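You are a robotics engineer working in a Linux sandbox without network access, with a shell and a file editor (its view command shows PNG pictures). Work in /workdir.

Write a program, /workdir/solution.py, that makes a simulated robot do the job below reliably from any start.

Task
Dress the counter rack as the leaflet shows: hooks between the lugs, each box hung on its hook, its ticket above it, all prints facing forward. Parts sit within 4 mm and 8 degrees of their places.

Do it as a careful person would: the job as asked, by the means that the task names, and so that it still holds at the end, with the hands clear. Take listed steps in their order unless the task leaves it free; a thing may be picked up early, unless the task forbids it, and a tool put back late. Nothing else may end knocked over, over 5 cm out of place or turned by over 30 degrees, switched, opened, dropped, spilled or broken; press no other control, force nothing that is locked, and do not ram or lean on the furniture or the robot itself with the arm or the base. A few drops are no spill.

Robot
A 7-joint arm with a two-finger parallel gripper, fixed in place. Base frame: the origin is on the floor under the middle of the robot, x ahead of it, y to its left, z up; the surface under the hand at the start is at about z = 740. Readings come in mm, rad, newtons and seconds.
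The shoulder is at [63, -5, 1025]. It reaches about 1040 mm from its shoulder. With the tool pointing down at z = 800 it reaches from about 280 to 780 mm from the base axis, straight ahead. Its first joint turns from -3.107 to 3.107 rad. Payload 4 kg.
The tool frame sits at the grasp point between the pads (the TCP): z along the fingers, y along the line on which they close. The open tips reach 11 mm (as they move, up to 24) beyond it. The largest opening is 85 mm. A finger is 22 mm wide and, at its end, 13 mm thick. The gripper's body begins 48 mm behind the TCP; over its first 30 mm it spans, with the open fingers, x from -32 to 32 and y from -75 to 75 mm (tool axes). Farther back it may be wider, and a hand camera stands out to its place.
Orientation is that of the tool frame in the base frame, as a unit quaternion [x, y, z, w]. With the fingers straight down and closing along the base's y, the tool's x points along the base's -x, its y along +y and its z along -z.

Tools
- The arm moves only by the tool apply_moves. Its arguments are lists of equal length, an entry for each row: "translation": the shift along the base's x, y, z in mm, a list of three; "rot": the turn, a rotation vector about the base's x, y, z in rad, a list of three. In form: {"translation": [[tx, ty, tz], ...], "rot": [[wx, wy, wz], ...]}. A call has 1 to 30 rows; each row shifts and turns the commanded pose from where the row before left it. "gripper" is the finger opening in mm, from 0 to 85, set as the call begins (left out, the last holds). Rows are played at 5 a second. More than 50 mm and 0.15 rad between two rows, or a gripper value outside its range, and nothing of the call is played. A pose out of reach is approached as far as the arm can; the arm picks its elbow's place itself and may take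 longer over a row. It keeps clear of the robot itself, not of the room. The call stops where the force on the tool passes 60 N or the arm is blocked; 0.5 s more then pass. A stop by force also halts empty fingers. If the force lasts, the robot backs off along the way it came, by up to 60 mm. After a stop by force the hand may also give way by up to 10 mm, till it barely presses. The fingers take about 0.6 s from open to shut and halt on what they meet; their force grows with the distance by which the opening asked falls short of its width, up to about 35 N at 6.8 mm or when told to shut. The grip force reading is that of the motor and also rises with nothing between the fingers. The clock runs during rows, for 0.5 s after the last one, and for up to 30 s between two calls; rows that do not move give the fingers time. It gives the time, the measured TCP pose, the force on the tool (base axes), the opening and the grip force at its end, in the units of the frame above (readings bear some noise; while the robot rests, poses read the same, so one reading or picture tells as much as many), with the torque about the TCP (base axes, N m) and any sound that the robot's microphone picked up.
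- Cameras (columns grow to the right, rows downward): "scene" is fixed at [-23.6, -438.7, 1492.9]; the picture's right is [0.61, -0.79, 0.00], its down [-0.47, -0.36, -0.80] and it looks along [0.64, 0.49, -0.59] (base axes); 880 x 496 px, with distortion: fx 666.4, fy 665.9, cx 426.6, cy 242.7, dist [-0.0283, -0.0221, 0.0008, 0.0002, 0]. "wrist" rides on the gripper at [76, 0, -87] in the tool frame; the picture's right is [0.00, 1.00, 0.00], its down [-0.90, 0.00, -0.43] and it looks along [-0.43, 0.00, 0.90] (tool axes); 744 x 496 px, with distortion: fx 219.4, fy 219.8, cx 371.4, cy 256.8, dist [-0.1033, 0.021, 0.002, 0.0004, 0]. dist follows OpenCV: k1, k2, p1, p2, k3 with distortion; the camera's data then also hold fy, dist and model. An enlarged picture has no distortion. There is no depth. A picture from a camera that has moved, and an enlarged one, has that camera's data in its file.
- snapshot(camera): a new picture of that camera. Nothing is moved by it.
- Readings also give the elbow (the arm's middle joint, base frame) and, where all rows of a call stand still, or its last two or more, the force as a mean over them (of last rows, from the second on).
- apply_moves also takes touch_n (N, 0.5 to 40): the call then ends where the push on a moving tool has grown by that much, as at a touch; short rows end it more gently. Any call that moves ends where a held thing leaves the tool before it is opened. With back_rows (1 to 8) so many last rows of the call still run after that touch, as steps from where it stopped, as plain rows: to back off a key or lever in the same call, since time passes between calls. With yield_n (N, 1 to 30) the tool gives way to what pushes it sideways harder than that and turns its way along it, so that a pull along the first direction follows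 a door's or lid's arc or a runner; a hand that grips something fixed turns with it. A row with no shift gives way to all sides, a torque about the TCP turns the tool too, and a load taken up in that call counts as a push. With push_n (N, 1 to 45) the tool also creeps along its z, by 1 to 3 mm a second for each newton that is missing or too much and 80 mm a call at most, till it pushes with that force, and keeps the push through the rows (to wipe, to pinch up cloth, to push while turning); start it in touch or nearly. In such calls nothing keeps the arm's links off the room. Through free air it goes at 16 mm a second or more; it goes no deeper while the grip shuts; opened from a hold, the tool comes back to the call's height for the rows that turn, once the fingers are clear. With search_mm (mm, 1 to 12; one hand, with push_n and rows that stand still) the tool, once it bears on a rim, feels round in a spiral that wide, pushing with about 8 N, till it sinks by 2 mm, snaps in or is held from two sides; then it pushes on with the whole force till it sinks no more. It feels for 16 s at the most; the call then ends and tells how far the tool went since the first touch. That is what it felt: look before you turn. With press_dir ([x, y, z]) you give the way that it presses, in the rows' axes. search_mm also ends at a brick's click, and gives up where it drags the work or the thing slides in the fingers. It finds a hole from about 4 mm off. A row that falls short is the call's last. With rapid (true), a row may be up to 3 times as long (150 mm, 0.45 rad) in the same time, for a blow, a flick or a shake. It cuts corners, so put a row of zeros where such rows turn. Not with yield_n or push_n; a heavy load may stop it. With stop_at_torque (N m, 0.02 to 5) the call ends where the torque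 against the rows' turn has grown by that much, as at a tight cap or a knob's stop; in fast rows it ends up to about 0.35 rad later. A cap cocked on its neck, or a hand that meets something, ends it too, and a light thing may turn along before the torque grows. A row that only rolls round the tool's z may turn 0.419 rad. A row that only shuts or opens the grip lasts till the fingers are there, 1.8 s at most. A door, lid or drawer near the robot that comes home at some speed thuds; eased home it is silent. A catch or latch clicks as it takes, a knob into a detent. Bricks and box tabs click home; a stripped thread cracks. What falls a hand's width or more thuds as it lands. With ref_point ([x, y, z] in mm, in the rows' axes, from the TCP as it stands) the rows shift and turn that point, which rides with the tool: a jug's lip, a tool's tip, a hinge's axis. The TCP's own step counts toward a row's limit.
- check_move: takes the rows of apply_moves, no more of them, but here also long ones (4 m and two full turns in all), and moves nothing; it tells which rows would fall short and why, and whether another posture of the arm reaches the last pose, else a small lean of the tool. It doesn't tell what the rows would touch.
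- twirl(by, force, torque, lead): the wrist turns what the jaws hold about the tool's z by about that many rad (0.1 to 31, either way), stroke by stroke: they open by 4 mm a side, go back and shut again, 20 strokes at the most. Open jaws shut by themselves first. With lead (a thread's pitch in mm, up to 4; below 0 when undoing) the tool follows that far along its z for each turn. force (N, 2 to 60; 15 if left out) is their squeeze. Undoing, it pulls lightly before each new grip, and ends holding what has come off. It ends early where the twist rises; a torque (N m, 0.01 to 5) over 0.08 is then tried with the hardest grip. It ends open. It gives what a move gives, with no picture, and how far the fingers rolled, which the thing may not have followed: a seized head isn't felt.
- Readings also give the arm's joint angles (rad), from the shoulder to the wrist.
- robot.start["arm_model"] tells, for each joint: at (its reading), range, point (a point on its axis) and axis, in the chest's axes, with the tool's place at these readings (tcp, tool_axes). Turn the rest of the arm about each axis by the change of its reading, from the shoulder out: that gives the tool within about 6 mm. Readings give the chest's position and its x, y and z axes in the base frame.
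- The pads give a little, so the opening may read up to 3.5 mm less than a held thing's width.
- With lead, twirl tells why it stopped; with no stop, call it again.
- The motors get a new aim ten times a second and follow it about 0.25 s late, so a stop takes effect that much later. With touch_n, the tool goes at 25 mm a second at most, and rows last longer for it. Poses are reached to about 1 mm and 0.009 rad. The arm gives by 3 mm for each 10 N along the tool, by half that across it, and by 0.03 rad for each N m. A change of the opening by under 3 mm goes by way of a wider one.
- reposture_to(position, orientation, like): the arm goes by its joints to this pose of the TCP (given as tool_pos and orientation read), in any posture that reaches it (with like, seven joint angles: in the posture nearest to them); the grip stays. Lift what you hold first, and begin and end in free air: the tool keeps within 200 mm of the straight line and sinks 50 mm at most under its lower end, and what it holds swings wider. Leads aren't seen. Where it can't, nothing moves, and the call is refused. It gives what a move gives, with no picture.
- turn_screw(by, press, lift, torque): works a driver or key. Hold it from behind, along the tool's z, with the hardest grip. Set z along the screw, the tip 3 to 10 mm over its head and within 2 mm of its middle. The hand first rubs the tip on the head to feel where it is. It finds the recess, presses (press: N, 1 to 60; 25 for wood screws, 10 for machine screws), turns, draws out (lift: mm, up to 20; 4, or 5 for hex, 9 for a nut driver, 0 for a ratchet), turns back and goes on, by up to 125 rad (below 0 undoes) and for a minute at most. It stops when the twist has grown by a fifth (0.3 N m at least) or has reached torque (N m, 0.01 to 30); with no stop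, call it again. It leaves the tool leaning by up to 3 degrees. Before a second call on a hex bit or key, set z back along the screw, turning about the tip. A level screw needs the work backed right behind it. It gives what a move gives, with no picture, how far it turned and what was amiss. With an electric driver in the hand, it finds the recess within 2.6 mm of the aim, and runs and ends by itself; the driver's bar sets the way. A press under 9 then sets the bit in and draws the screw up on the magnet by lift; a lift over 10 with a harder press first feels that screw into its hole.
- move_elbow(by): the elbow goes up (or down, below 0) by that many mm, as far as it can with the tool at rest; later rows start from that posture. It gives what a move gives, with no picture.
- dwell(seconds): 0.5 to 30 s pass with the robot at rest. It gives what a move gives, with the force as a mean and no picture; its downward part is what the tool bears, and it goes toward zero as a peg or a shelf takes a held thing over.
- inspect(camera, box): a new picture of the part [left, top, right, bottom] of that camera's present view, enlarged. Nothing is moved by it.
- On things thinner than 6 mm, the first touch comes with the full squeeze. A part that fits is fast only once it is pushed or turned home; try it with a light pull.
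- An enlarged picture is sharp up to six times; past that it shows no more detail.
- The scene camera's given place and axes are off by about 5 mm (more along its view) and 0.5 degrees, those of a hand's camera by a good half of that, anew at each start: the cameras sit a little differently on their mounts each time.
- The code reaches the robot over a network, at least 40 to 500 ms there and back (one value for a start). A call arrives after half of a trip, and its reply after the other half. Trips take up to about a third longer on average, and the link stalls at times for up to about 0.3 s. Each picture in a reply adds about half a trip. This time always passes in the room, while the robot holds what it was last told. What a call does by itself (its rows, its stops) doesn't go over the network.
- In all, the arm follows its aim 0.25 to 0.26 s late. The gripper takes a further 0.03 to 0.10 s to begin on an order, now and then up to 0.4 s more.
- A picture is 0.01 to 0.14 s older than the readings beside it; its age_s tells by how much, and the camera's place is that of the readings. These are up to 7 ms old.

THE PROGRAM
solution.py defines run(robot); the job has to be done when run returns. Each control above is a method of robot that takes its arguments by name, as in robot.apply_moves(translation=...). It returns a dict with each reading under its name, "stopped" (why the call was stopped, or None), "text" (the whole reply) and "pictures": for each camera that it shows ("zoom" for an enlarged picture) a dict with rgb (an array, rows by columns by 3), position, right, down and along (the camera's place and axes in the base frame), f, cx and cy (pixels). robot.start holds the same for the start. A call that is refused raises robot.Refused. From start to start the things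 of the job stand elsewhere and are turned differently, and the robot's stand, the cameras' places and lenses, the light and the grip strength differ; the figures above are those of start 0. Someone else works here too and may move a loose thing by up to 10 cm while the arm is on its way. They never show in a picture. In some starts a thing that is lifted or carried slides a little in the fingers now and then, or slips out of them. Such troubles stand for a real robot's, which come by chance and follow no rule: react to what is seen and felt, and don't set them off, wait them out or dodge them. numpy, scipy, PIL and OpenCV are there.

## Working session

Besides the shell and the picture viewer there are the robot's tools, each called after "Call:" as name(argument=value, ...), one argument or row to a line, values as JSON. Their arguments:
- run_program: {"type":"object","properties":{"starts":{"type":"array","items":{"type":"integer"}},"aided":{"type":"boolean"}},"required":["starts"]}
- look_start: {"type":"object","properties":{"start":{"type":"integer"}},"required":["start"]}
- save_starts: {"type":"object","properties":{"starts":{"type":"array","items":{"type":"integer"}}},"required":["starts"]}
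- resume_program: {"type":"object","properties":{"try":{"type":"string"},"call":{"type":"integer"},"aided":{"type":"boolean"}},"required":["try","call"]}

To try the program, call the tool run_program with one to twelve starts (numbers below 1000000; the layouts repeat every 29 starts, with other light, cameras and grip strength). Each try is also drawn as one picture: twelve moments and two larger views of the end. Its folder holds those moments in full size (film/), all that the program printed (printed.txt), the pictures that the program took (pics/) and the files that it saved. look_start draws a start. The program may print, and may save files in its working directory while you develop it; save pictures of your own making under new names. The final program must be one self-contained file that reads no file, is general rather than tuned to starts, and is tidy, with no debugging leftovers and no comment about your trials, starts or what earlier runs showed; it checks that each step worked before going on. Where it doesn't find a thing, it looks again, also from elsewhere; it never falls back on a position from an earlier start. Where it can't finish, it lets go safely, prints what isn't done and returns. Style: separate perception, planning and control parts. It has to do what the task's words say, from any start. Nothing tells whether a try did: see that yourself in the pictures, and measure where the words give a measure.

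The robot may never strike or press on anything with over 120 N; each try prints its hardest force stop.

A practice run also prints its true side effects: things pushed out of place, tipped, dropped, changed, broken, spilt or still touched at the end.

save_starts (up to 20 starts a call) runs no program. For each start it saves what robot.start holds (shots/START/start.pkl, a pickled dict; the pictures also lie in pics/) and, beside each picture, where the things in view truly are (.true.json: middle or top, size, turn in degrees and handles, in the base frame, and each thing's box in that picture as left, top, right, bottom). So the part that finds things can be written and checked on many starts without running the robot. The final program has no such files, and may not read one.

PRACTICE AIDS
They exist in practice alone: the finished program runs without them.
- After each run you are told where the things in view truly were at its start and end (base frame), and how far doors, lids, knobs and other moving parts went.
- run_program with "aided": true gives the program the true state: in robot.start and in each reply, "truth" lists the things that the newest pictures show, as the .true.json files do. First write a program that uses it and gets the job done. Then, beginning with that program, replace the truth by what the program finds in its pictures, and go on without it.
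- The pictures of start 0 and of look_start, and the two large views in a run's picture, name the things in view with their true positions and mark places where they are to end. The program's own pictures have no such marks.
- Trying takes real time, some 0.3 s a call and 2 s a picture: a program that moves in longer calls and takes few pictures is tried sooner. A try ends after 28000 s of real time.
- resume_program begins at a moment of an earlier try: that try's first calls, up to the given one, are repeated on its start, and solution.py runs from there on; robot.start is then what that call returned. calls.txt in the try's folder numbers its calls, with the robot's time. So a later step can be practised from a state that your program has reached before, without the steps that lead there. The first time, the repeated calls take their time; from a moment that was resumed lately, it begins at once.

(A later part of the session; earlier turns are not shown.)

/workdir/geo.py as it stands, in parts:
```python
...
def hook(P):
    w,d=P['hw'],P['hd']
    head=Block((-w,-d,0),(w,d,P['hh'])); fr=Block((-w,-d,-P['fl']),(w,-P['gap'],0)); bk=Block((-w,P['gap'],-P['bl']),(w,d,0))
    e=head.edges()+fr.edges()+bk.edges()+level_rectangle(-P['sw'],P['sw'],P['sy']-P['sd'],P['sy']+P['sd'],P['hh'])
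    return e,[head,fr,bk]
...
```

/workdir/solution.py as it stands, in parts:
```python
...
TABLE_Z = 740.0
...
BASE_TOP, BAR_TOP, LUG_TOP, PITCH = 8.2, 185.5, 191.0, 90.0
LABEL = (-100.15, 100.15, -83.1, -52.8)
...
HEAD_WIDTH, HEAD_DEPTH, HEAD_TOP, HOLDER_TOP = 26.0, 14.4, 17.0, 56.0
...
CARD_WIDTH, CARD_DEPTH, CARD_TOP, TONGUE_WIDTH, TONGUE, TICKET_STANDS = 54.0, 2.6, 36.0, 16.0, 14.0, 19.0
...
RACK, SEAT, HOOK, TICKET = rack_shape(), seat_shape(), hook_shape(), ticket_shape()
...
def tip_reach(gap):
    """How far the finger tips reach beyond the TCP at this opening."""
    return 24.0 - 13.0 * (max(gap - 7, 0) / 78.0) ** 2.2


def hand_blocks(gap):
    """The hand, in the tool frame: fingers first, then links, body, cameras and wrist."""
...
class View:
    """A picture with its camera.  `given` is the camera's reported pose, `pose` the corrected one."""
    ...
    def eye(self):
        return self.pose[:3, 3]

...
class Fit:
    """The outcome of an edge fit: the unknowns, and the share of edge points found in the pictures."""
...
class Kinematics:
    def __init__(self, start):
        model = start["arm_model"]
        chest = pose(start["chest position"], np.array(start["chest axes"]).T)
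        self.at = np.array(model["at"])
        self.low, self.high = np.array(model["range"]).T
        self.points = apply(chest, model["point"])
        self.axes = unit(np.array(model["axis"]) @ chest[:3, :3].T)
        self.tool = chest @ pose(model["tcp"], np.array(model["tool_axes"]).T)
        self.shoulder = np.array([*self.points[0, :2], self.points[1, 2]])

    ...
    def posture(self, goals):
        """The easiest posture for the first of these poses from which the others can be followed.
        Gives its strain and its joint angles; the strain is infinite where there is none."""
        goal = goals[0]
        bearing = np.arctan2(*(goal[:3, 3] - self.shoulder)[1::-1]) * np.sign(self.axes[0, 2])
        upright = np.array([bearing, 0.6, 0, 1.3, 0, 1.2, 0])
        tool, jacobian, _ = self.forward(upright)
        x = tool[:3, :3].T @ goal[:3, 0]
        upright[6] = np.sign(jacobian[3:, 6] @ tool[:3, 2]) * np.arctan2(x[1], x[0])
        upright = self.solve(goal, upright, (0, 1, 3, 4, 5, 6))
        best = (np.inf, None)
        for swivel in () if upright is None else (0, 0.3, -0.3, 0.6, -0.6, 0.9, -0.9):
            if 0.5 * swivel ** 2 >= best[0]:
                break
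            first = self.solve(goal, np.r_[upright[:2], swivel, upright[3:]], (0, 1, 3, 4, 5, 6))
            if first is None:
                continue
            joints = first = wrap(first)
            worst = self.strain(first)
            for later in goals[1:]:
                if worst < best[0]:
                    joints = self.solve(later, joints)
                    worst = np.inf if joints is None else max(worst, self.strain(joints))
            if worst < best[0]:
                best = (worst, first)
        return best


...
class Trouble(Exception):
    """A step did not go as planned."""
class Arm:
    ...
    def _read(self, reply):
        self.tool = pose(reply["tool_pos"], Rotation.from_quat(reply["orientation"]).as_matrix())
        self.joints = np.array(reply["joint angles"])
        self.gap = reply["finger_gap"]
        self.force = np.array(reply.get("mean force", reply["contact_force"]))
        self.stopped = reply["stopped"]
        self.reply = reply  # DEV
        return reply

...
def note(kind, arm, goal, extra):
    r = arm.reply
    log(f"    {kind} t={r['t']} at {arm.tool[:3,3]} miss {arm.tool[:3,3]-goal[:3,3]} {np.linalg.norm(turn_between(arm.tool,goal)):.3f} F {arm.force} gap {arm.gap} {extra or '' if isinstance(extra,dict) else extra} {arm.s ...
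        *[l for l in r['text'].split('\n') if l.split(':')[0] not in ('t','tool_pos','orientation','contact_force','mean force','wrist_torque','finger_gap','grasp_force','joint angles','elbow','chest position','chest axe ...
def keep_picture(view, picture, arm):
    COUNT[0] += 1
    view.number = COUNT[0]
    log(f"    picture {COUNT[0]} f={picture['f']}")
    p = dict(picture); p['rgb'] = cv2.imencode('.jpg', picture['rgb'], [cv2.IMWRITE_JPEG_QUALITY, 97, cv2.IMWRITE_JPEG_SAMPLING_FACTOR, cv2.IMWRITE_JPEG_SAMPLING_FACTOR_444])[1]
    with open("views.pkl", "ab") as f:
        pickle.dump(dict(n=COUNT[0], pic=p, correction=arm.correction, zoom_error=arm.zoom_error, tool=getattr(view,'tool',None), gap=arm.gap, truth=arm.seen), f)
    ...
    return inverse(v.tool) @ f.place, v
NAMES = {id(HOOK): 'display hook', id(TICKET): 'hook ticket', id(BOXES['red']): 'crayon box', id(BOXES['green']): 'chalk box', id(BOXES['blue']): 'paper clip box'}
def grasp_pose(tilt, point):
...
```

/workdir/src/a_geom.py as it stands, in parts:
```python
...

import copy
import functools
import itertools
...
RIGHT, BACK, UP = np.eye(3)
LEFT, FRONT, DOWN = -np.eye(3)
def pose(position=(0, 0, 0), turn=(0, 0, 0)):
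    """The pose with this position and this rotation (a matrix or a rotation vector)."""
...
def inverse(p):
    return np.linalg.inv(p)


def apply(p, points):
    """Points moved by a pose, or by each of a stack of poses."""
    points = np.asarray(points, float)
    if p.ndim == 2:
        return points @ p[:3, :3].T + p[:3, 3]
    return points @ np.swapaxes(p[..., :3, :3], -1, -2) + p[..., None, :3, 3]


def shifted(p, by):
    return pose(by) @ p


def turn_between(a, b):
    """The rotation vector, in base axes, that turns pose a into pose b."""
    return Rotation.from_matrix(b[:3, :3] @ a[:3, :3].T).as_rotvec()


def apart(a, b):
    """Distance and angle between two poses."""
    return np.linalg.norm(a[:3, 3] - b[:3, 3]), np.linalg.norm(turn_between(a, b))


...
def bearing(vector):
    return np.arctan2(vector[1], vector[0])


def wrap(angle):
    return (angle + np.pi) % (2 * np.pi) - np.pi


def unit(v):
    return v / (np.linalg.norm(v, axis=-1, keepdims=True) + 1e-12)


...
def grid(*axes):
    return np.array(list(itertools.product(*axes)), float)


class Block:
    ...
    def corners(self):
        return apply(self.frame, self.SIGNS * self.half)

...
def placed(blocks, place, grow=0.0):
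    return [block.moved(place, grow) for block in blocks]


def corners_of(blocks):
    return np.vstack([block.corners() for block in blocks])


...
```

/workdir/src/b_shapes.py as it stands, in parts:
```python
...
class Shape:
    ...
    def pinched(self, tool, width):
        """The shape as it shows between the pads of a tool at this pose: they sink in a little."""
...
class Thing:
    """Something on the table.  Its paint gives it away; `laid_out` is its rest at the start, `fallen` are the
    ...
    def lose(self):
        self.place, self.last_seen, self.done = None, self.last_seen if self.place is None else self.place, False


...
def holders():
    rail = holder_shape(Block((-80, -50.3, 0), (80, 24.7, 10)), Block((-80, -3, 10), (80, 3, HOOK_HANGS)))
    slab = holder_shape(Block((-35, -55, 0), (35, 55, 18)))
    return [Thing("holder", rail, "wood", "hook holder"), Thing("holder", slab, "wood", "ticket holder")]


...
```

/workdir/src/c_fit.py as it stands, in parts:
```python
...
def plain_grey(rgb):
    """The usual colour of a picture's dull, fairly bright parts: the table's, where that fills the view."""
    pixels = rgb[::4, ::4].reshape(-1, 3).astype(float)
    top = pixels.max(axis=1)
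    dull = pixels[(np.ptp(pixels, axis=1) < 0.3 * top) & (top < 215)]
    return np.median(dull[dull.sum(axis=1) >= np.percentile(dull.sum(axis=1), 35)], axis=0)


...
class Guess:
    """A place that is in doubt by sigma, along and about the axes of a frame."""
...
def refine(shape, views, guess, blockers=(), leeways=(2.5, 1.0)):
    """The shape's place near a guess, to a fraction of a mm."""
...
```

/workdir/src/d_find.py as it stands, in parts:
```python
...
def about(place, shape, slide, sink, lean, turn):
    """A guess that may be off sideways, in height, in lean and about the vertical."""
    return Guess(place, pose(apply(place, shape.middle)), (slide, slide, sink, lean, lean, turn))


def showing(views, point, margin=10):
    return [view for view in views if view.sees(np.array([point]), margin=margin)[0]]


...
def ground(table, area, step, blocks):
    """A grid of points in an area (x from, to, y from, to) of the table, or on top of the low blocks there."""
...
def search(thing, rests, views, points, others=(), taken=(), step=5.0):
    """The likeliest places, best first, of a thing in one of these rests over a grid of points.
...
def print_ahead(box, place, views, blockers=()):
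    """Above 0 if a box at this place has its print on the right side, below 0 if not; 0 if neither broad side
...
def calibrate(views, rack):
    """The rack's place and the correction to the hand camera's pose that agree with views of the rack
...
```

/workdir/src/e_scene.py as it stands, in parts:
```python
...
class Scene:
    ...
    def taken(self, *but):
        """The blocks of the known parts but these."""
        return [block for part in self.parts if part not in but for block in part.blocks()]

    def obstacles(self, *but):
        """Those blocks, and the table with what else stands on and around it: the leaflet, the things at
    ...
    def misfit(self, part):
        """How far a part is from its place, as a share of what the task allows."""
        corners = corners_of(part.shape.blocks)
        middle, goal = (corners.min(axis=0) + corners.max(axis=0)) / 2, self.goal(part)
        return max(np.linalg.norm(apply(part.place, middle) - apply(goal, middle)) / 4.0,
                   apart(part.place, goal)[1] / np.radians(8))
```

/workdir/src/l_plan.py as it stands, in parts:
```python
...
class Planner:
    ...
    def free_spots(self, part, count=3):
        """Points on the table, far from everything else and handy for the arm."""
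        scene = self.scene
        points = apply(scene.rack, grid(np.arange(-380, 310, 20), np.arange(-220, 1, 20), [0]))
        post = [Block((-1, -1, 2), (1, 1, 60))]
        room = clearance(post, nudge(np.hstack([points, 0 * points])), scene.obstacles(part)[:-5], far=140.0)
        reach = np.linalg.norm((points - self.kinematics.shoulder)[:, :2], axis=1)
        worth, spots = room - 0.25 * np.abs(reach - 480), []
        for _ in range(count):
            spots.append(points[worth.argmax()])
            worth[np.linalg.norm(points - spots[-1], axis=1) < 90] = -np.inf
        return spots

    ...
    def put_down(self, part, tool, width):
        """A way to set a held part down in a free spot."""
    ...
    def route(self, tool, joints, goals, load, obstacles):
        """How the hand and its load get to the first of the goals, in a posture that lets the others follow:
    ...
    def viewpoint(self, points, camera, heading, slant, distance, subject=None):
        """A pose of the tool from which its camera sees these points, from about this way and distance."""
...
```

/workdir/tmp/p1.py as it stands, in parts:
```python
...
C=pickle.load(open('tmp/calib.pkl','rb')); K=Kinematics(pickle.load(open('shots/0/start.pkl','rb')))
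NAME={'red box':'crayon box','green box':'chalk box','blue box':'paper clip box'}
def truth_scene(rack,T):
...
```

```bash
cd /workdir && cat > src/m_control.py <<'E'


# ======================================================================================
# Control: moving the arm and taking pictures
# ======================================================================================

class Arm:
    """The robot's calls in terms of poses.  While `width` is set, a thing that wide is in the fingers."""

    def __init__(self, robot):
        self.robot, self.width = robot, None
        self.kinematics = Kinematics(robot.start)
        self._read(robot.start)
        self.lens = View(robot.start["pictures"]["wrist"])
        self.mounts = [inverse(self.tool) @ self.lens.given]
        self.correction, self.grey = np.eye(4), None

    def _read(self, reply):
        self.tool = pose(reply["tool_pos"], Rotation.from_quat(reply["orientation"]).as_matrix())
        self.joints, self.gap, self.stopped = np.array(reply["joint angles"]), reply["finger_gap"], reply["stopped"]
        self.reply = reply  # DEV
        if self.width and self.gap < self.width - 5:
            self.width = None
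            note("LOST", self, self.tool, "")  # DEV
            raise Trouble("the part slipped from the fingers")

    def _call(self, control, **arguments):
        try:
            self._read(getattr(self.robot, control)(**arguments))
        except self.robot.Refused as refusal:
            raise Trouble(f"{control} was refused: {refusal}") from refusal

    def _rows(self, shifts, turns, **options):
        self._call("apply_moves", translation=np.array(shifts).tolist(), rot=np.array(turns).tolist(), **options)

    def move(self, *goals, speed=150.0, **options):
        """Go through these poses on straight lines; true if the way was not cut short."""
        shifts, turns = [], []
        for start, goal in zip((self.tool,) + goals, goals):
            shift, turn = goal[:3, 3] - start[:3, 3], turn_between(start, goal)
            rows = 1 + int(max(np.linalg.norm(shift) * 5 / speed, np.linalg.norm(turn) / 0.13))
            shifts += [shift / rows] * rows
            turns += [turn / rows] * rows
        for i in range(0, len(shifts), 30):
            self._rows(shifts[i:i + 30], turns[i:i + 30], **options)
            note("move", self, goals[-1], options)  # DEV
            if self.stopped:
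                return False
        return not goals or apart(self.tool, goals[-1])[0] < 8

    def go(self, *goals, speed=150.0):
        if not self.move(*goals, speed=speed):
            raise Trouble(f"a move was cut short: {self.stopped}")

    def feel(self, *goals, speed=20.0):
        """Go through these poses gently; true if nothing was touched on the way."""
        return self.move(*goals, speed=speed, touch_n=4.0)

    def settle(self, goal, within=0.5):
        """Take out what is left of the distance to a goal in free air."""
        for _ in range(4):
            distance, angle = apart(self.tool, goal)
            if distance < within and angle < 0.006:
                break
            self.go(goal, speed=60.0)

    def grip(self, gap, **options):
        self.width = None
        self._rows(np.zeros((4, 3)), np.zeros((4, 3)), gripper=float(min(gap, 85.0)), **options)
        note("grip", self, self.tool, gap)  # DEV

    def swing(self, joints):
        """Go by the joints to this posture, in legs short enough to keep to the planned arc."""
        legs = int(np.ceil(np.max(np.abs(joints - self.joints) / (0.7, 0.5, 0.7, 0.7, 1.0, 1.0, 1.8)) - 0.01))
        for posture in np.linspace(self.joints, joints, legs + 1)[1:]:
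            tool = self.kinematics.tools(posture[None])[0]
            self._call("reposture_to", position=tool[:3, 3].tolist(), like=posture.tolist(),
                       orientation=Rotation.from_matrix(tool[:3, :3]).as_quat().tolist())
            note("swing", self, tool, f"{self.joints} off {np.abs(self.joints - posture).max():.2f}")  # DEV
            if self.stopped or apart(self.tool, tool)[0] > 15:
                raise Trouble(f"a swing was cut short: {self.stopped}")

    @property
    def mount(self):
        """The hand camera's reported pose in the tool frame, averaged over the pictures so far."""
        mounts = np.array(self.mounts)
        return pose(mounts[:, :3, 3].mean(axis=0), Rotation.from_matrix(mounts[:, :3, :3]).mean().as_matrix())

    def picture(self, points=None, margin=10.0):
        """A picture from the hand camera at rest: all of its view, or enlarged around these points."""
        self._call("dwell", seconds=0.5)
        if points is None:
            picture = self.robot.snapshot(camera="wrist")["pictures"]["wrist"]
        else:
            local, size = apply(inverse(self.tool @ self.mount @ self.correction), points), self.lens.size
            pixels, extra = self.lens.pixels(local), margin * self.lens.focal[0] / max(np.median(local[:, 2]), 50.0)
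            half = size * np.clip(np.max((np.ptp(pixels, axis=0) / 2 + extra) / size), 1 / 12, 1 / 2)
            middle = np.clip((pixels.min(axis=0) + pixels.max(axis=0)) / 2, half, size - half)
            box = [int(round(edge)) for edge in (*(middle - half), *(middle + half))]
            reply = self.robot.inspect(camera="wrist", box=box)
            picture = reply["pictures"]["zoom"]
            self.seen = reply.get("truth")  # DEV
        view = View(picture, self.correction, self.grey)
        self.mounts.append(inverse(self.tool) @ view.given)
        view.tool = view.given @ inverse(self.mount)
        view.hand = placed(hand_blocks(round(self.gap) + 1)[:7], view.tool)
        keep_picture(view, picture, self)  # DEV
        return view


class Pilot:
    """Takes the hand, with what it holds, from place to place."""

    def __init__(self, arm, scene):
        self.arm, self.scene, self.planner = arm, scene, Planner(arm.kinematics, scene)

    def travel(self, goals, load=()):
        """Go to the first of these poses, in a posture from which the others can be followed."""
        arm = self.arm
        blocks = hand_blocks(round(arm.gap)) + list(load)
        way_out, joints, way_in = self.planner.route(arm.tool, arm.joints, goals, blocks, self.scene.obstacles())
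        arm.go(*way_out)
        arm.swing(joints)
        arm.go(*way_in, speed=100.0)

    def look(self, points, heading, slant, distance, subject=None, margin=10.0):
        """A picture of these points from about this way and distance."""
        camera = self.arm.mount @ self.arm.correction
        self.travel([self.planner.viewpoint(points, camera, heading, slant, distance, subject)])
        return self.arm.picture(points, margin)
E
cat > src/n_lookout.py <<'E'


# ======================================================================================
# Control: looking for things, and looking whether they are where they should be
# ======================================================================================

SEEN = 0.5                  # the least score of a thing that is taken as seen


class Lookout:
    def __init__(self, pilot):
        self.pilot, self.arm, self.scene = pilot, pilot.arm, pilot.scene

    @property
    def ahead(self):
        """The heading from the rack's front toward its back."""
        return bearing(self.scene.rack[:3, 1])

    def outward(self, point):
        return bearing(point - self.arm.kinematics.shoulder)

    def _overviews(self):
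        """Pictures of the whole table, from both cameras and with the arm in various places."""
        for heading in (None, 0.0, 0.8, -0.8, 1.5, -1.5):
            if heading is not None:
                spot = pose(TABLE_Z * UP, heading * UP) @ pose(560 * RIGHT)
                yield self.pilot.look(apply(spot, grid((-450, 450), (-450, 450), [0])), heading, 0.3, 520.0)
            yield View(self.arm.robot.snapshot(camera="scene")["pictures"]["scene"])

    def find_rack(self):
        """Find the rack, and with it the hand camera's true place.  What hangs on the rack goes with it."""
        scene, before, rack = self.scene, self.scene.rack, Thing("rack", RACK, "yellow")
        label_rest = [pose(-np.mean(LABEL[2:]) * BACK)]
        table = ground(pose(TABLE_Z * UP), (-1000, 1000, -1000, 1000), 10.0, [])
        for overview in self._overviews():
            fits = search(rack, label_rest, [overview], table, step=10.0)
            log("RACK", [round(float(f.score), 2) for f in fits])  # DEV
            if not fits or fits[0].score < SEEN:
                continue
            scene.rack = pose([*fits[0].place[:2, 3], TABLE_Z], bearing(fits[0].place[:3, 0]) * UP)
            points = apply(scene.rack, [(x, y, z) for x in (-135, 135) for y, z in ((-90, 0), (0, LUG_TOP))])
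            views = [self.pilot.look(points, self.ahead + turn, 0.1, 290.0, margin=20.0) for turn in (-1.4, 0, 1.4)]
            scene.rack, correction, support = calibrate(views, scene.rack)
            log("CALIB", scene.rack.tolist(), correction[:3, 3], turn_between(np.eye(4), correction) * 1000, support)  # DEV
            if support > (0.8 if before is None else 0.6):
                self.arm.correction = correction
                for part in scene.parts:
                    if part.done:
                        part.place = scene.rack @ inverse(before) @ part.place
                return
            scene.rack = before
        raise Trouble("the rack was not found")

    def _tiles(self, y, slant):
        tiles = [grid((x - 190, x + 190), (y - 195, y + 195), [0]) for x in (-300, -150, 0, 150, 280)]
        nearer_first = 1 if apply(inverse(self.scene.rack), self.arm.tool[:3, 3])[0] < 0 else -1
        views = []
        for tile in tiles[::nearer_first]:
            with contextlib.suppress(Trouble):
                views.append(self.pilot.look(apply(self.scene.rack, tile), self.ahead, slant, 430.0))
        if len(views) < 3:
            raise Trouble("the table cannot be looked over")
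        self.arm.grey = np.median([plain_grey(view.rgb) for view in views], axis=0)
        for view in views:
            view.grey = self.arm.grey
        return views

    def fit(self, thing, views, place, slide=2.0, sink=0.4, lean=0.02, turn=0.03, blockers=()):
        """The thing's fit near a place, in those of the views that show it."""
        views = showing(views, apply(place, thing.shape.middle), -30) or views
        guess = about(place, thing.shape, slide, sink, lean, turn)
        fit = refine(thing.shape, views, guess, self.scene.blocks(thing) + list(blockers))
        show(thing, views, fit, place)  # DEV
        return fit

    def survey(self):
        """Look over the table: check what is known and seek what is not."""
        scene = self.scene
        if self.arm.gap < 80:
            self.pilot.travel([self.pilot.planner.viewpoint(
                apply(scene.rack, [(0, -100, 0)]), self.arm.mount, self.ahead, 0.3, 430.0)])
            self.arm.grip(85)
        views = self._tiles(-95, 0.3)
        fit = refine(RACK, views, about(scene.rack, RACK, 3.0, 0.2, 0.001, 0.01), scene.taken())
        log("RACK again", fit.score, fit.support, apart(fit.place, scene.rack))  # DEV
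        if fit.score < SEEN or apart(fit.place, scene.rack)[0] > 2.5:
            self.find_rack()
            views = self._tiles(-95, 0.3)
        for thing in scene.things:
            if thing.place is not None and not thing.done and showing(views, thing.middle()):
                fit = self.fit(thing, views, thing.place)
                thing.place = fit.place
                if fit.score < SEEN:
                    thing.lose()
        for again in (None, (90, 0.3), (-60, 0.75)):
            lost = [thing for thing in scene.things if thing.place is None and thing.tries < MOST_TRIES]
            if again and any(thing.kind != "holder" for thing in lost):
                views = self._tiles(*again)
            elif again:
                break
            for thing in lost:
                self.seek(thing, views)

    def _searches(self, thing, views):
        """Where to seek a thing, likeliest first: rests, views, and a frame with an area in it."""
        scene = self.scene
        holder = {"hook": scene.holders[0], "ticket": scene.holders[1]}.get(thing.kind)
        if holder is not None and holder.place is not None:
            if thing.kind == "ticket" and thing is next(t for t in scene.tickets if t.place is None):
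                along = holder.place[:3, 1] * np.sign(holder.place[:3, 1] @ scene.rack[:3, 1])
                views.append(self.pilot.look(corners_of(holder.blocks()), bearing(along), 0.5, 340.0, holder, 45.0))
            area = (-80, 80, -5, 5) if thing.kind == "hook" else (-5, 5, -50, 50)
            yield thing.laid_out, pose(holder.place[:3, 3], bearing(holder.place[:3, 0]) * UP), area
        elif thing.last_seen is None or not thing.fallen:
            yield thing.laid_out, scene.rack, FREE_TABLE
        if thing.fallen and thing.last_seen is not None:
            x, y, _ = apply(inverse(scene.rack) @ thing.last_seen, thing.shape.middle)
            yield thing.fallen, scene.rack, (x - 160, x + 160, y - 160, y + 160)
        if thing.fallen:
            yield thing.fallen, scene.rack, np.add(FREE_TABLE, (-60, 150, 0, 0))

    def seek(self, thing, views):
        scene, doubtful = self.scene, []
        for rests, frame, area in self._searches(thing, views):
            loose = rests is thing.fallen
            points = ground(frame, area, 5.0, scene.blocks(thing) if loose else [])
            fits = search(thing, rests, views, points, scene.blocks(thing), scene.taken(thing))
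            log("SEEK", thing.name, loose, [(round(float(f.score), 2), where(scene, f.place)) for f in fits])  # DEV
            for fit in (fit for fit in fits[:3] if fit.score > 0.85 * SEEN):
                if loose or thing.kind == "box" or fit.score < 1.15 * SEEN:
                    fit = self.look_closely(thing, fit.place, loose)
                else:
                    fit = self.fit(thing, views, fit.place)._replace(score=1.0)
                if fit.score > 1.4 * SEEN:
                    thing.place = fit.place
                    return
                doubtful.append(fit)
        best = max(doubtful, key=lambda fit: fit.score, default=None)
        if best and best.score > 1.1 * SEEN:
            thing.place = best.place

    def look_closely(self, thing, place, loose):
        """A thing's fit near a place, from two close views; for a box, with its print on the side where it is."""
        scene, middle = self.scene, apply(place, thing.shape.middle)
        heading, broad = self.outward(middle), place[:3, 1]
        if thing.kind == "box" and abs(broad[2]) < 0.6:
            heading += wrap(2 * (bearing(broad) - heading)) / 2
        points, views = apply(place, corners_of(thing.shape.blocks)), []
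        for turn in (-0.55, 0.55):
            with contextlib.suppress(Trouble):
                views.append(self.pilot.look(points, heading + turn, 0.55, 320.0, thing, 25.0))
        if loose and views:
            spot = pose([*middle[:2], TABLE_Z])
            fits = search(thing, thing.fallen, views, ground(spot, (-24, 24, -24, 24), 4.0, scene.blocks(thing)),
                          scene.blocks(thing), scene.taken(thing), step=4.0)
            fits = [self.fit(thing, views, fit.place, 1.5, 1.5, 0.05, 0.05) for fit in fits[:3]]
        else:
            fits = [self.fit(thing, views, place)] if views else []
        fit = max(fits, key=lambda fit: fit.score, default=Fit(place, 0.0, 0.0))
        if thing.kind == "box":
            vote = print_ahead(thing, fit.place, views, scene.blocks(thing))
            log("  print", vote)  # DEV
            if vote < 0:
                fit = self.fit(thing, views, fit.place @ pose(turn=np.pi * UP))
        return fit

    def confirm(self, part):
        """Check from where the hand is that a part has not moved, and sharpen its place."""
        fit = self.fit(part, [self.arm.picture(corners_of(part.blocks()), 14.0)], part.place)
        if fit.score < SEEN or apart(fit.place, part.place)[0] > 6:
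            part.lose()
            raise Trouble(f"the {part.name} is no longer where it was")
        part.place = fit.place

    def front_views(self, parts):
        points = np.vstack([apply(self.scene.goal(part), corners_of(part.shape.blocks)) for part in parts])
        return [self.pilot.look(points, self.ahead + turn, 0.85, 290.0, margin=15.0) for turn in (-0.6, 0.6)]

    def judge(self, part, views, place):
        """Find a part near a place on the rack and note whether it sits as it should."""
        fit = self.fit(part, views, place, 2.5, 2.0, 0.04, 0.04)
        if fit.score < SEEN and part.kind == "box":
            fit = self.fit(part, views, place, 12.0, 4.0, 0.08, 0.15)
        part.place = fit.place
        if part.kind == "box" and print_ahead(part, fit.place, views, self.scene.blocks(part)) < -0.2:
            part.place = fit.place @ pose(turn=np.pi * UP)
        part.done = self.scene.misfit(part) < 0.95
        log("  JUDGE", part.name, f"{fit.score:.2f} misfit {self.scene.misfit(part):.2f}", rel(self.scene.goal(part), part.place))  # DEV
        if fit.score < SEEN:
            part.lose()

    def check(self, part, place):
        """Judge a part that was let go on the rack: from where the hand is and, in doubt, from the front."""
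        self.judge(part, [self.arm.picture(apply(place, corners_of(part.shape.blocks)), 14.0)], place)
        if not part.done:
            self.judge(part, self.front_views([part]), place)

    def check_rack(self):
        """Judge all that is on the rack, from the front."""
        for seat in range(3):
            parts = [part for part in self.scene.parts if part.seat == seat and part.done]
            views = self.front_views(parts) if parts else []
            for part in parts:
                self.judge(part, views, part.place)
E
cat > src/o_job.py <<'E'


# ======================================================================================
# Control: handling the parts
# ======================================================================================

class Handler:
    """Picks parts up and puts them on the rack.  `hand` is the held part's pose in the tool frame."""

    def __init__(self, pilot, lookout):
        self.pilot, self.lookout = pilot, lookout
        self.arm, self.scene, self.planner = pilot.arm, pilot.scene, pilot.planner
        self.part = self.hand = self.width = None

    def tool_for(self, place):
        return place @ inverse(self.hand)

    def carry(self, places):
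        tools = [self.tool_for(place) for place in places]
        self.pilot.travel(tools + [tools[-1] @ pose(STAND_OFF * DOWN)], placed(self.part.shape.blocks, self.hand))

    def pick(self, part, transfer):
        arm, scene = self.arm, self.scene
        grasp, lifted = part.place @ transfer.tool, scene.way_out(part)[0] @ transfer.tool
        self.pilot.travel([grasp @ pose(STAND_OFF * DOWN), grasp, lifted])
        arm.grip(self.planner.opening(transfer.width, grasp, scene.obstacles(part)))
        self.lookout.confirm(part)
        grasp = part.place @ transfer.tool
        arm.go(grasp @ pose(50 * DOWN), speed=60.0)
        try:
            if not arm.feel(grasp, speed=25.0) and apart(arm.tool, grasp)[0] > 4:
                raise Trouble(f"something is in the way of the {part.name}")
            self.lookout.confirm(part)
            self.close_on(part, transfer)
        except Trouble:
            arm.move(arm.tool @ pose(STAND_OFF * DOWN), speed=60.0)
            raise
        way = [self.tool_for(place @ inverse(part.place) @ arm.tool @ self.hand) for place in scene.way_out(part)]
        part.lose()
        arm.go(*way[-2::-1], speed=40.0)
        self.measure()

    def close_on(self, part, transfer):
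        arm, grasp = self.arm, part.place @ transfer.tool
        opening, flat = arm.gap, part.kind == "ticket" and abs(part.place[2, 1]) > 0.95
        if apart(arm.tool, grasp)[0] > 0.8 and not arm.stopped:
            arm.feel(grasp, speed=10.0)
        if flat:
            arm.grip(transfer.width + 6)
            arm.feel(shifted(grasp, 5 * DOWN), speed=6.0)
        hand = inverse(arm.tool) @ part.place
        arm.grip(0, **({"push_n": 2.0, "press_dir": DOWN.tolist()} if flat else {}))
        arm.grip(0)
        if abs(arm.gap - transfer.width) > 4:
            arm.grip(opening)
            part.lose()
            raise Trouble(f"the fingers did not close on the {part.name}")
        self.part, self.hand, self.width = part, between_pads(hand, part.shape), transfer.width
        arm.width = transfer.width

    def measure(self, beside=None):
        """See how the part sits in the hand now and, in the same picture, where another one is."""
        arm, part = self.arm, self.part
        points = apply(arm.tool @ self.hand, corners_of(part.shape.blocks))
        view = arm.picture(points if beside is None else np.vstack([points, beside.blocks()[0].corners()]))
        shape, sliding = part.shape.pinched(inverse(self.hand), self.width), 6.0 if part.kind == "box" else 4.0
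        guess = Guess(view.tool @ self.hand, pad_frame(view.tool, self.width), (0.4, 1.5, sliding, 0.04, 0.012, 0.012))
        fit = refine(shape, [view], guess, self.scene.blocks())
        show(part, [view], fit, guess.place, "held")  # DEV
        if fit.score < 0.8 * SEEN:
            raise Trouble(f"the {part.name} sits oddly in the fingers")
        self.hand = between_pads(inverse(view.tool) @ fit.place, part.shape)
        if beside is not None:
            fit = self.lookout.fit(beside, [view], beside.place, 1.0, 0.2, 0.02, 0.01,
                                   placed(part.shape.blocks, fit.place))
            beside.place = fit.place if fit.score > SEEN else beside.place

    def height_over(self, place):
        return (inverse(place) @ self.arm.tool @ self.hand)[2, 3]

    def hang_hook(self, aside):
        """Lower the hook over the bar, its long front plate first; true once it is felt to rest there."""
        arm, goal = self.arm, self.scene.goal(self.part) @ pose(aside)
        by_the_sides = self.width == HEAD_WIDTH
        arm.settle(self.tool_for(goal @ pose((0, -1.5, PLATE + 6))), 0.8)
        if not arm.feel(self.tool_for(goal @ pose((0, -1.5, 26)))):
            return False
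        arm.settle(self.tool_for(goal @ pose((0, 0, 24))))
        touched = not arm.feel(self.tool_for(goal @ pose(7 * DOWN)), speed=10.0)
        log("  HOOK height", self.height_over(goal), touched)  # DEV
        return touched and self.height_over(goal) < (9.0 if by_the_sides else 3.0)

    def hang_box(self, aside):
        """Pass the box's tab along the prong and lower it; true if nothing stopped it."""
        tools = [self.tool_for(place @ pose(np.take(aside, (0, 2, 1)) * 2)) for place in self.scene.way_in(self.part)]
        self.arm.settle(tools[0], 1.0)
        if not self.arm.feel(*tools[1:-1]):
            return False
        self.arm.feel(self.tool_for(self.scene.way_in(self.part)[-1] @ pose(1.5 * DOWN)), speed=8.0)
        return True

    def slot_ticket(self, aside):
        """Lower the ticket's tongue into the hook's slot; true once the card is down on the hook."""
        goal = self.scene.way_in(self.part)[-1] @ pose(0.7 * np.array(aside))
        self.arm.settle(self.tool_for(goal @ pose((TONGUE + 4) * UP)), 0.4)
        self.arm.feel(self.tool_for(goal @ pose(2.5 * DOWN)), speed=8.0)
        log("  TICKET height", self.height_over(goal))  # DEV
        return self.height_over(goal) < 4.0

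    def put_on_rack(self):
        part, scene = self.part, self.scene
        put = {"hook": self.hang_hook, "box": self.hang_box, "ticket": self.slot_ticket}[part.kind]
        self.carry(scene.way_in(part))
        for aside in ((0, 0, 0), (0, 0, 0), (0, -1, 0), (0, 1, 0), (1.5, 0, 0), (-1.5, 0, 0)):
            self.measure(None if part.kind == "hook" else scene.hooks[part.seat])
            if put(aside):
                return self.lookout.check(part, self.let_go())
            self.arm.go(self.tool_for(scene.way_in(part)[0]), speed=30.0)
        raise Trouble(f"the {part.name} does not go into its place")

    def set_down(self, way):
        """Put the held part down on the table, by feel."""
        part, rest = self.part, way[-1]
        self.carry([shifted(rest, 45 * UP), shifted(rest, 3 * UP)])
        self.arm.feel(self.tool_for(shifted(rest, (2 if part.kind == "ticket" else 8) * DOWN)), speed=15.0)
        part.place = self.let_go()
        self.lookout.confirm(part)

    def let_go(self):
        """Open the fingers and draw the hand back.  Gives the place at which the part was let go."""
        arm, place = self.arm, self.arm.tool @ self.hand
        arm.grip(self.planner.opening(self.width, arm.tool, self.scene.obstacles()))
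        self.part.last_seen, self.part = place, None
        arm.go(arm.tool @ pose(STAND_OFF * DOWN), speed=60.0)
        return place

    def free_hand(self):
        """After trouble: set down what is still in the fingers, or note where it was lost."""
        arm, part = self.arm, self.part
        if part is None:
            return
        try:
            if arm.gap > 1.5:
                self.set_down(self.planner.put_down(part, inverse(self.hand), self.width))
        finally:
            if self.part is not None:
                part.last_seen, self.part = arm.tool @ self.hand, None
                if arm.gap > 1.5:
                    arm.feel(shifted(arm.tool, (arm.tool[2, 3] - TABLE_Z) * DOWN), speed=25.0)
                    arm.grip(arm.gap + OPENINGS[0])
                    arm.move(arm.tool @ pose(STAND_OFF * DOWN), speed=60.0)


# ======================================================================================
# The job
# ======================================================================================

MOST_TRIES = 7


class Job:
    def __init__(self, robot):
        self.scene = Scene()
        self.pilot = Pilot(Arm(robot), self.scene)
        self.lookout = Lookout(self.pilot)
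        self.handler = Handler(self.pilot, self.lookout)
        watch(self)  # DEV

    def next_part(self):
        """The next part in the leaflet's order: hooks, boxes, tickets.  Of those, the least tried and nearest."""
        scene, shoulder = self.scene, self.pilot.arm.kinematics.shoulder
        for parts in (scene.hooks, scene.boxes, scene.tickets):
            parts = [part for part in parts if not part.done and part.tries < MOST_TRIES
                     and (part.kind == "hook" or scene.hooks[part.seat].done)]
            if parts:
                return min(parts, key=lambda part: (
                    part.tries // 2, 0 if part.place is None else np.linalg.norm(part.middle() - shoulder)))
        return None

    def handle(self, part):
        part.tries += 1
        if part.place is None:
            raise Trouble(f"the {part.name} is not in sight")
        transfer = self.pilot.planner.transfer(part)
        log("PART", part.name, where(self.scene, part.place), describe(transfer))  # DEV
        self.handler.pick(part, transfer)
        if transfer.rest:
            self.handler.set_down(transfer.rest)
        else:
            self.handler.put_on_rack()

    def recover(self, part):
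        """Free the hand and look anew, at the rack too if the part was lost right at its place."""
        with contextlib.suppress(Trouble):
            self.handler.free_hand()
        with contextlib.suppress(Trouble):
            goal = self.scene.goal(part)
            if part.place is None and part.last_seen is not None and apart(part.last_seen, goal)[0] < 50:
                last_seen = part.last_seen
                self.lookout.judge(part, self.lookout.front_views([part]), goal)
                part.last_seen = last_seen
            self.lookout.survey()

    def work(self):
        self.lookout.find_rack()
        self.lookout.survey()
        for _ in range(3):
            while (part := self.next_part()) is not None:
                try:
                    self.handle(part)
                except Trouble as trouble:
                    print(f"{part.name}: {trouble}; looking again")
                    log("TROUBLE", trouble)  # DEV
                    self.recover(part)
            self.lookout.check_rack()
            if self.next_part() is None:
                break

    def finish(self):
        """Leave the hand empty and clear of the rack, and tell what is not done."""
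        with contextlib.suppress(Trouble):
            self.handler.free_hand()
        with contextlib.suppress(Trouble):
            if self.scene.rack is not None:
                above = apply(self.scene.rack, [(0, -120, 0)])
                self.pilot.travel([self.pilot.planner.viewpoint(
                    above, self.pilot.arm.mount, self.lookout.ahead, 0.3, 480.0)])
        undone = [part.name for part in self.scene.parts if not part.done]
        print("Not done: " + ", ".join(undone) if undone else "The rack is dressed.")


def run(robot):
    job = Job(robot)
    try:
        job.work()
    except Trouble as trouble:
        print(f"Giving up: {trouble}")
    finally:
        job.finish()
        report(job)  # DEV
E
python3 - <<'E'
s=open('/workdir/src/a_geom.py').read()
s=s.replace("import copy\n","import contextlib\nimport copy\n")
open('/workdir/src/a_geom.py','w').write(s)
s=open('/workdir/src/d_find.py').read()
s=s.replace('''def showing(views''','''def pad_frame(tool, width):
    """The frame between the pads in which a held thing may slide: x from pad to pad, z as near upright as can be."""
    across = tool[:3, 1]
    back = unit(np.cross(UP, across))
    return pose(apply(tool, (0, 0, tip_reach(width) - 8)), np.column_stack([across, back, np.cross(across, back)]))


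def between_pads(hand, shape):
    """A thing's pose in the tool frame once the pads have squared it and brought it to their middle."""
    axis = hand[:3, np.abs(hand[1, :2]).argmax()]
    middle = apply(hand, shape.middle)
    square = pose(middle * (1, 0, 1), np.cross(axis, np.sign(axis[1]) * BACK))
    return square @ pose(-middle) @ hand


def showing(views''')
open('/workdir/src/d_find.py','w').write(s)
E
cat > src/z_dev.py <<'E'


import pickle, time, traceback
np.set_printoptions(suppress=True, precision=2, linewidth=200)
LOG = open("log.txt", "w")
COUNT = [0]
JOB = [None]
T0 = time.time()
NAMES = {"hook": "display hook", "ticket": "hook ticket", "red box": "crayon box", "green box": "chalk box", "blue box": "paper clip box"}
def log(*a):
    print(*a, file=LOG, flush=True)
def watch(job): JOB[0] = job
def note(kind, arm, goal, extra):
    r = arm.reply; S = JOB[0].scene
    at = arm.tool[:3, 3] if S.rack is None else apply(inverse(S.rack), arm.tool[:3, 3])
    skip = ('t','tool_pos','orientation','contact_force','mean force','wrist_torque','finger_gap','grasp_force','joint angles','elbow','chest position','chest axes',"joints allow a turn about the tool's z of")
    log(f"      {kind} t={r['t']} at {at.round(1)} miss {(arm.tool[:3,3]-goal[:3,3]).round(1)} {np.linalg.norm(turn_between(arm.tool,goal)):.3f} F {np.array(r['contact_force'])} gap {arm.gap} {extra or '' if isinstance(extra,dict) else extra} {arm.stopped or ''}",
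        *[l for l in r['text'].split('\n') if l.split(':')[0] not in skip and l != arm.stopped and not l.startswith('stopped')])
def keep_picture(view, picture, arm):
    COUNT[0] += 1
    view.n = COUNT[0]; view.truth = getattr(arm, 'seen', None)
    S = JOB[0].scene
    p = dict(picture); p['rgb'] = cv2.imencode('.jpg', picture['rgb'], [cv2.IMWRITE_JPEG_QUALITY, 97, cv2.IMWRITE_JPEG_SAMPLING_FACTOR, cv2.IMWRITE_JPEG_SAMPLING_FACTOR_444])[1]
    with open("views.pkl", "ab") as f:
        pickle.dump(dict(n=COUNT[0], pic=p, correction=arm.correction, grey=arm.grey, tool=view.tool, gap=arm.gap, truth=view.truth, rack=S.rack,
                         places={t.name: t.place for t in S.things}, hand=JOB[0].handler.hand), f)
    log(f"      picture {COUNT[0]} f={picture['f']:.0f} real {time.time()-T0:.0f}")
def rel(a, b):
    d = inverse(a) @ b
    return f"{d[:3,3].round(1)} {np.degrees(turn_between(np.eye(4), d)).round(1)}"
def where(S, place):
    p = inverse(S.rack) @ place
    return f"{p[:3,3].round(0)} yaw {np.degrees(bearing(p[:3,0])):.0f} down {-p[2,:3].round(2)}"
def centre_of(thing, place):
    c = corners_of(thing.shape.blocks)
    return apply(place, (0, -31.8, -8.5) if thing.kind == 'hook' else (c.min(0) + c.max(0)) / 2)
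def show(thing, views, fit, place, tag="fit"):
    c = centre_of(thing, fit.place); err = ''
    T = [t for v in views for t in (v.truth or []) if t['name'] == NAMES.get(thing.name, NAMES.get(thing.kind, thing.name))]
    if T:
        t = min(T, key=lambda t: np.linalg.norm(t['centre'] - c))
        err = f"TRUE err {(JOB[0].scene.rack[:3,:3].T @ (c - t['centre'])).round(1)} tilt {np.degrees(np.arccos(np.clip(fit.place[2,2],-1,1))):.0f}/{t['tilt']}"
    log(f"    {tag} {thing.name} pics {[v.n for v in views]} score {fit.score:.2f} sup {fit.support:.2f} moved {rel(place, fit.place)} {err}")
    with open("fits.pkl", "ab") as f:
        pickle.dump(dict(tag=tag, name=thing.name, pics=[v.n for v in views], place=fit.place, guess=place, score=fit.score), f)
def describe(transfer):
    tool = transfer.tool; x = abs(tool[0, 1]) > .5; z = tool[:3, 2]
    lean = np.degrees(np.arctan2(z[1] if x else z[0], -z[2])); side = np.sign((np.cross(tool[:3, 0], z))[0 if x else 1]) * (-1 if x else 1)
    return f"{'xy'[1-int(x)]}{lean:+.0f}{'+' if side>0 else '-'} tip {apply(tool,(0,0,tip_reach(transfer.width))).round(1)} " + (f"REST {where(JOB[0].scene, transfer.rest[-1])}" if transfer.rest else '')
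def report(job):
    log("END", job.pilot.arm.reply['t'], f"real {time.time()-T0:.0f}", [(p.name, p.tries) for p in job.scene.parts if p.tries != 1 or not p.done])
    if job.scene.rack is not None:
        with open("end.pkl", "wb") as f: pickle.dump(dict(rack=job.scene.rack, places={t.name: t.place for t in job.scene.things}), f)
E
cat > build.py <<'E'
import glob,sys,re
final='final' in sys.argv
src=''.join(open(f).read() for f in sorted(glob.glob('/workdir/src/[a-y]_*.py')))
if final: src=''.join(l for l in src.splitlines(True) if not l.rstrip().endswith('# DEV'))
else:
    src+=open('/workdir/src/z_dev.py').read()
    for a in sys.argv[1:]: src+='\n'+open(a).read()
compile(src,'solution.py','exec'); open('/workdir/solution.py','w').write(src); print(len(src.splitlines()),'lines')
E
python3 build.py && cd tmp && python3 - <<'E'
# crude undefined-name check
import ast,builtins
t=ast.parse(open('../solution.py').read())
defined=set(dir(builtins))
for n in ast.walk(t):
    if isinstance(n,(ast.FunctionDef,ast.ClassDef)): defined.add(n.name)
    if isinstance(n,ast.arg): defined.add(n.arg)
    if isinstance(n,ast.Name) and isinstance(n.ctx,ast.Store): defined.add(n.id)
    if isinstance(n,(ast.Import,ast.ImportFrom)): defined|={(a.asname or a.name) for a in n.names}
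    if isinstance(n,ast.ExceptHandler) and n.name: defined.add(n.name)
print({n.id for n in ast.walk(t) if isinstance(n,ast.Name)}-defined)
E
```

```text
1773 lines
set()
```

```bash
cd /workdir && sed -i 's/scene.obstacles(part)\[:-5\], far=140.0/scene.blocks(part), far=140.0/' src/l_plan.py && python3 build.py
```

```text
1773 lines
```

Call:
run_program(
  starts=[2],
  aided=true,
)

```text
start 2: the program ran to its end; ended at 1727 s after 765 calls; force stops 0; side effects: hook ticket green on the floor; picture: runs/014_start2/film.png
truly, at the start (base frame, mm): display hook middle [108.0, 490.0, 787.0], turned -23.0 degrees; crayon box middle [337.0, 268.0, 797.0], turned -23.0 degrees; hook ticket middle [541.0, 232.0, 770.0], turned -41.0 degrees; display hook middle [158.0, 469.0, 787.0], turned -23.0 degrees; chalk box middle [407.0, 279.0, 793.0], turned -64.0 degrees; hook ticket middle [563.0, 257.0, 770.0], turned -41.0 degrees; display hook middle [207.0, 448.0, 787.0], turned -23.0 degrees; paper clip box middle [360.0, 344.0, 784.0], turned -53.0 degrees; hook ticket middle [516.0, 203.0, 770.0], turned -41.0 degrees; hook holder middle [165.0, 487.0, 768.0], turned -23.0 degrees; number two tile middle [-33.0, 641.0, 776.0], turned -45.0 degrees; number one tile middle [-1.0, 711.0, 776.0], turned -45.0 degrees; counter rack middle [441.0, 434.0, 835.0], turned -45.0 degrees; number five tile middle [-70.0, 678.0, 776.0], turned -45.0 degrees
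truly, at the end (base frame, mm): display hook middle [497.0, 364.0, 915.0], turned -45.0 degrees; crayon box middle [368.0, 490.0, 849.0], turned -46.0 degrees; hook ticket middle [390.0, 512.0, 954.0], turned -45.0 degrees; display hook middle [434.0, 428.0, 915.0], turned -45.0 degrees; chalk box middle [433.0, 428.0, 853.0], turned -44.0 degrees; display hook middle [370.0, 491.0, 915.0], turned -45.0 degrees; paper clip box middle [496.0, 363.0, 862.0], turned -45.0 degrees; hook ticket middle [518.0, 385.0, 954.0], turned -45.0 degrees; counter rack middle [441.0, 434.0, 835.0], turned -45.0 degrees; hook holder middle [166.0, 487.0, 768.0], turned -23.0 degrees; ticket holder middle [540.0, 232.0, 749.0], turned -41.0 degrees
blue ticket: reposture_to was refused: it found no way there; nothing moved; looking again
blue ticket: reposture_to was refused: it found no way there; nothing moved; looking again
green ticket: the green ticket does not go into its place; looking again
green ticket: no grip takes the green ticket from where it lies; looking again
green ticket: no grip takes the green ticket from where it lies; looking again
green ticket: no grip takes the green ticket from where it lies; looking again
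green ticket: no grip takes the green ticket from where it lies; looking again
green ticket: the green ticket is no longer where it was; looking again
green ticket: the part slipped from the fingers; looking again
Giving up: reposture_to was refused: it found no way there; nothing moved
Not done: green ticket
```

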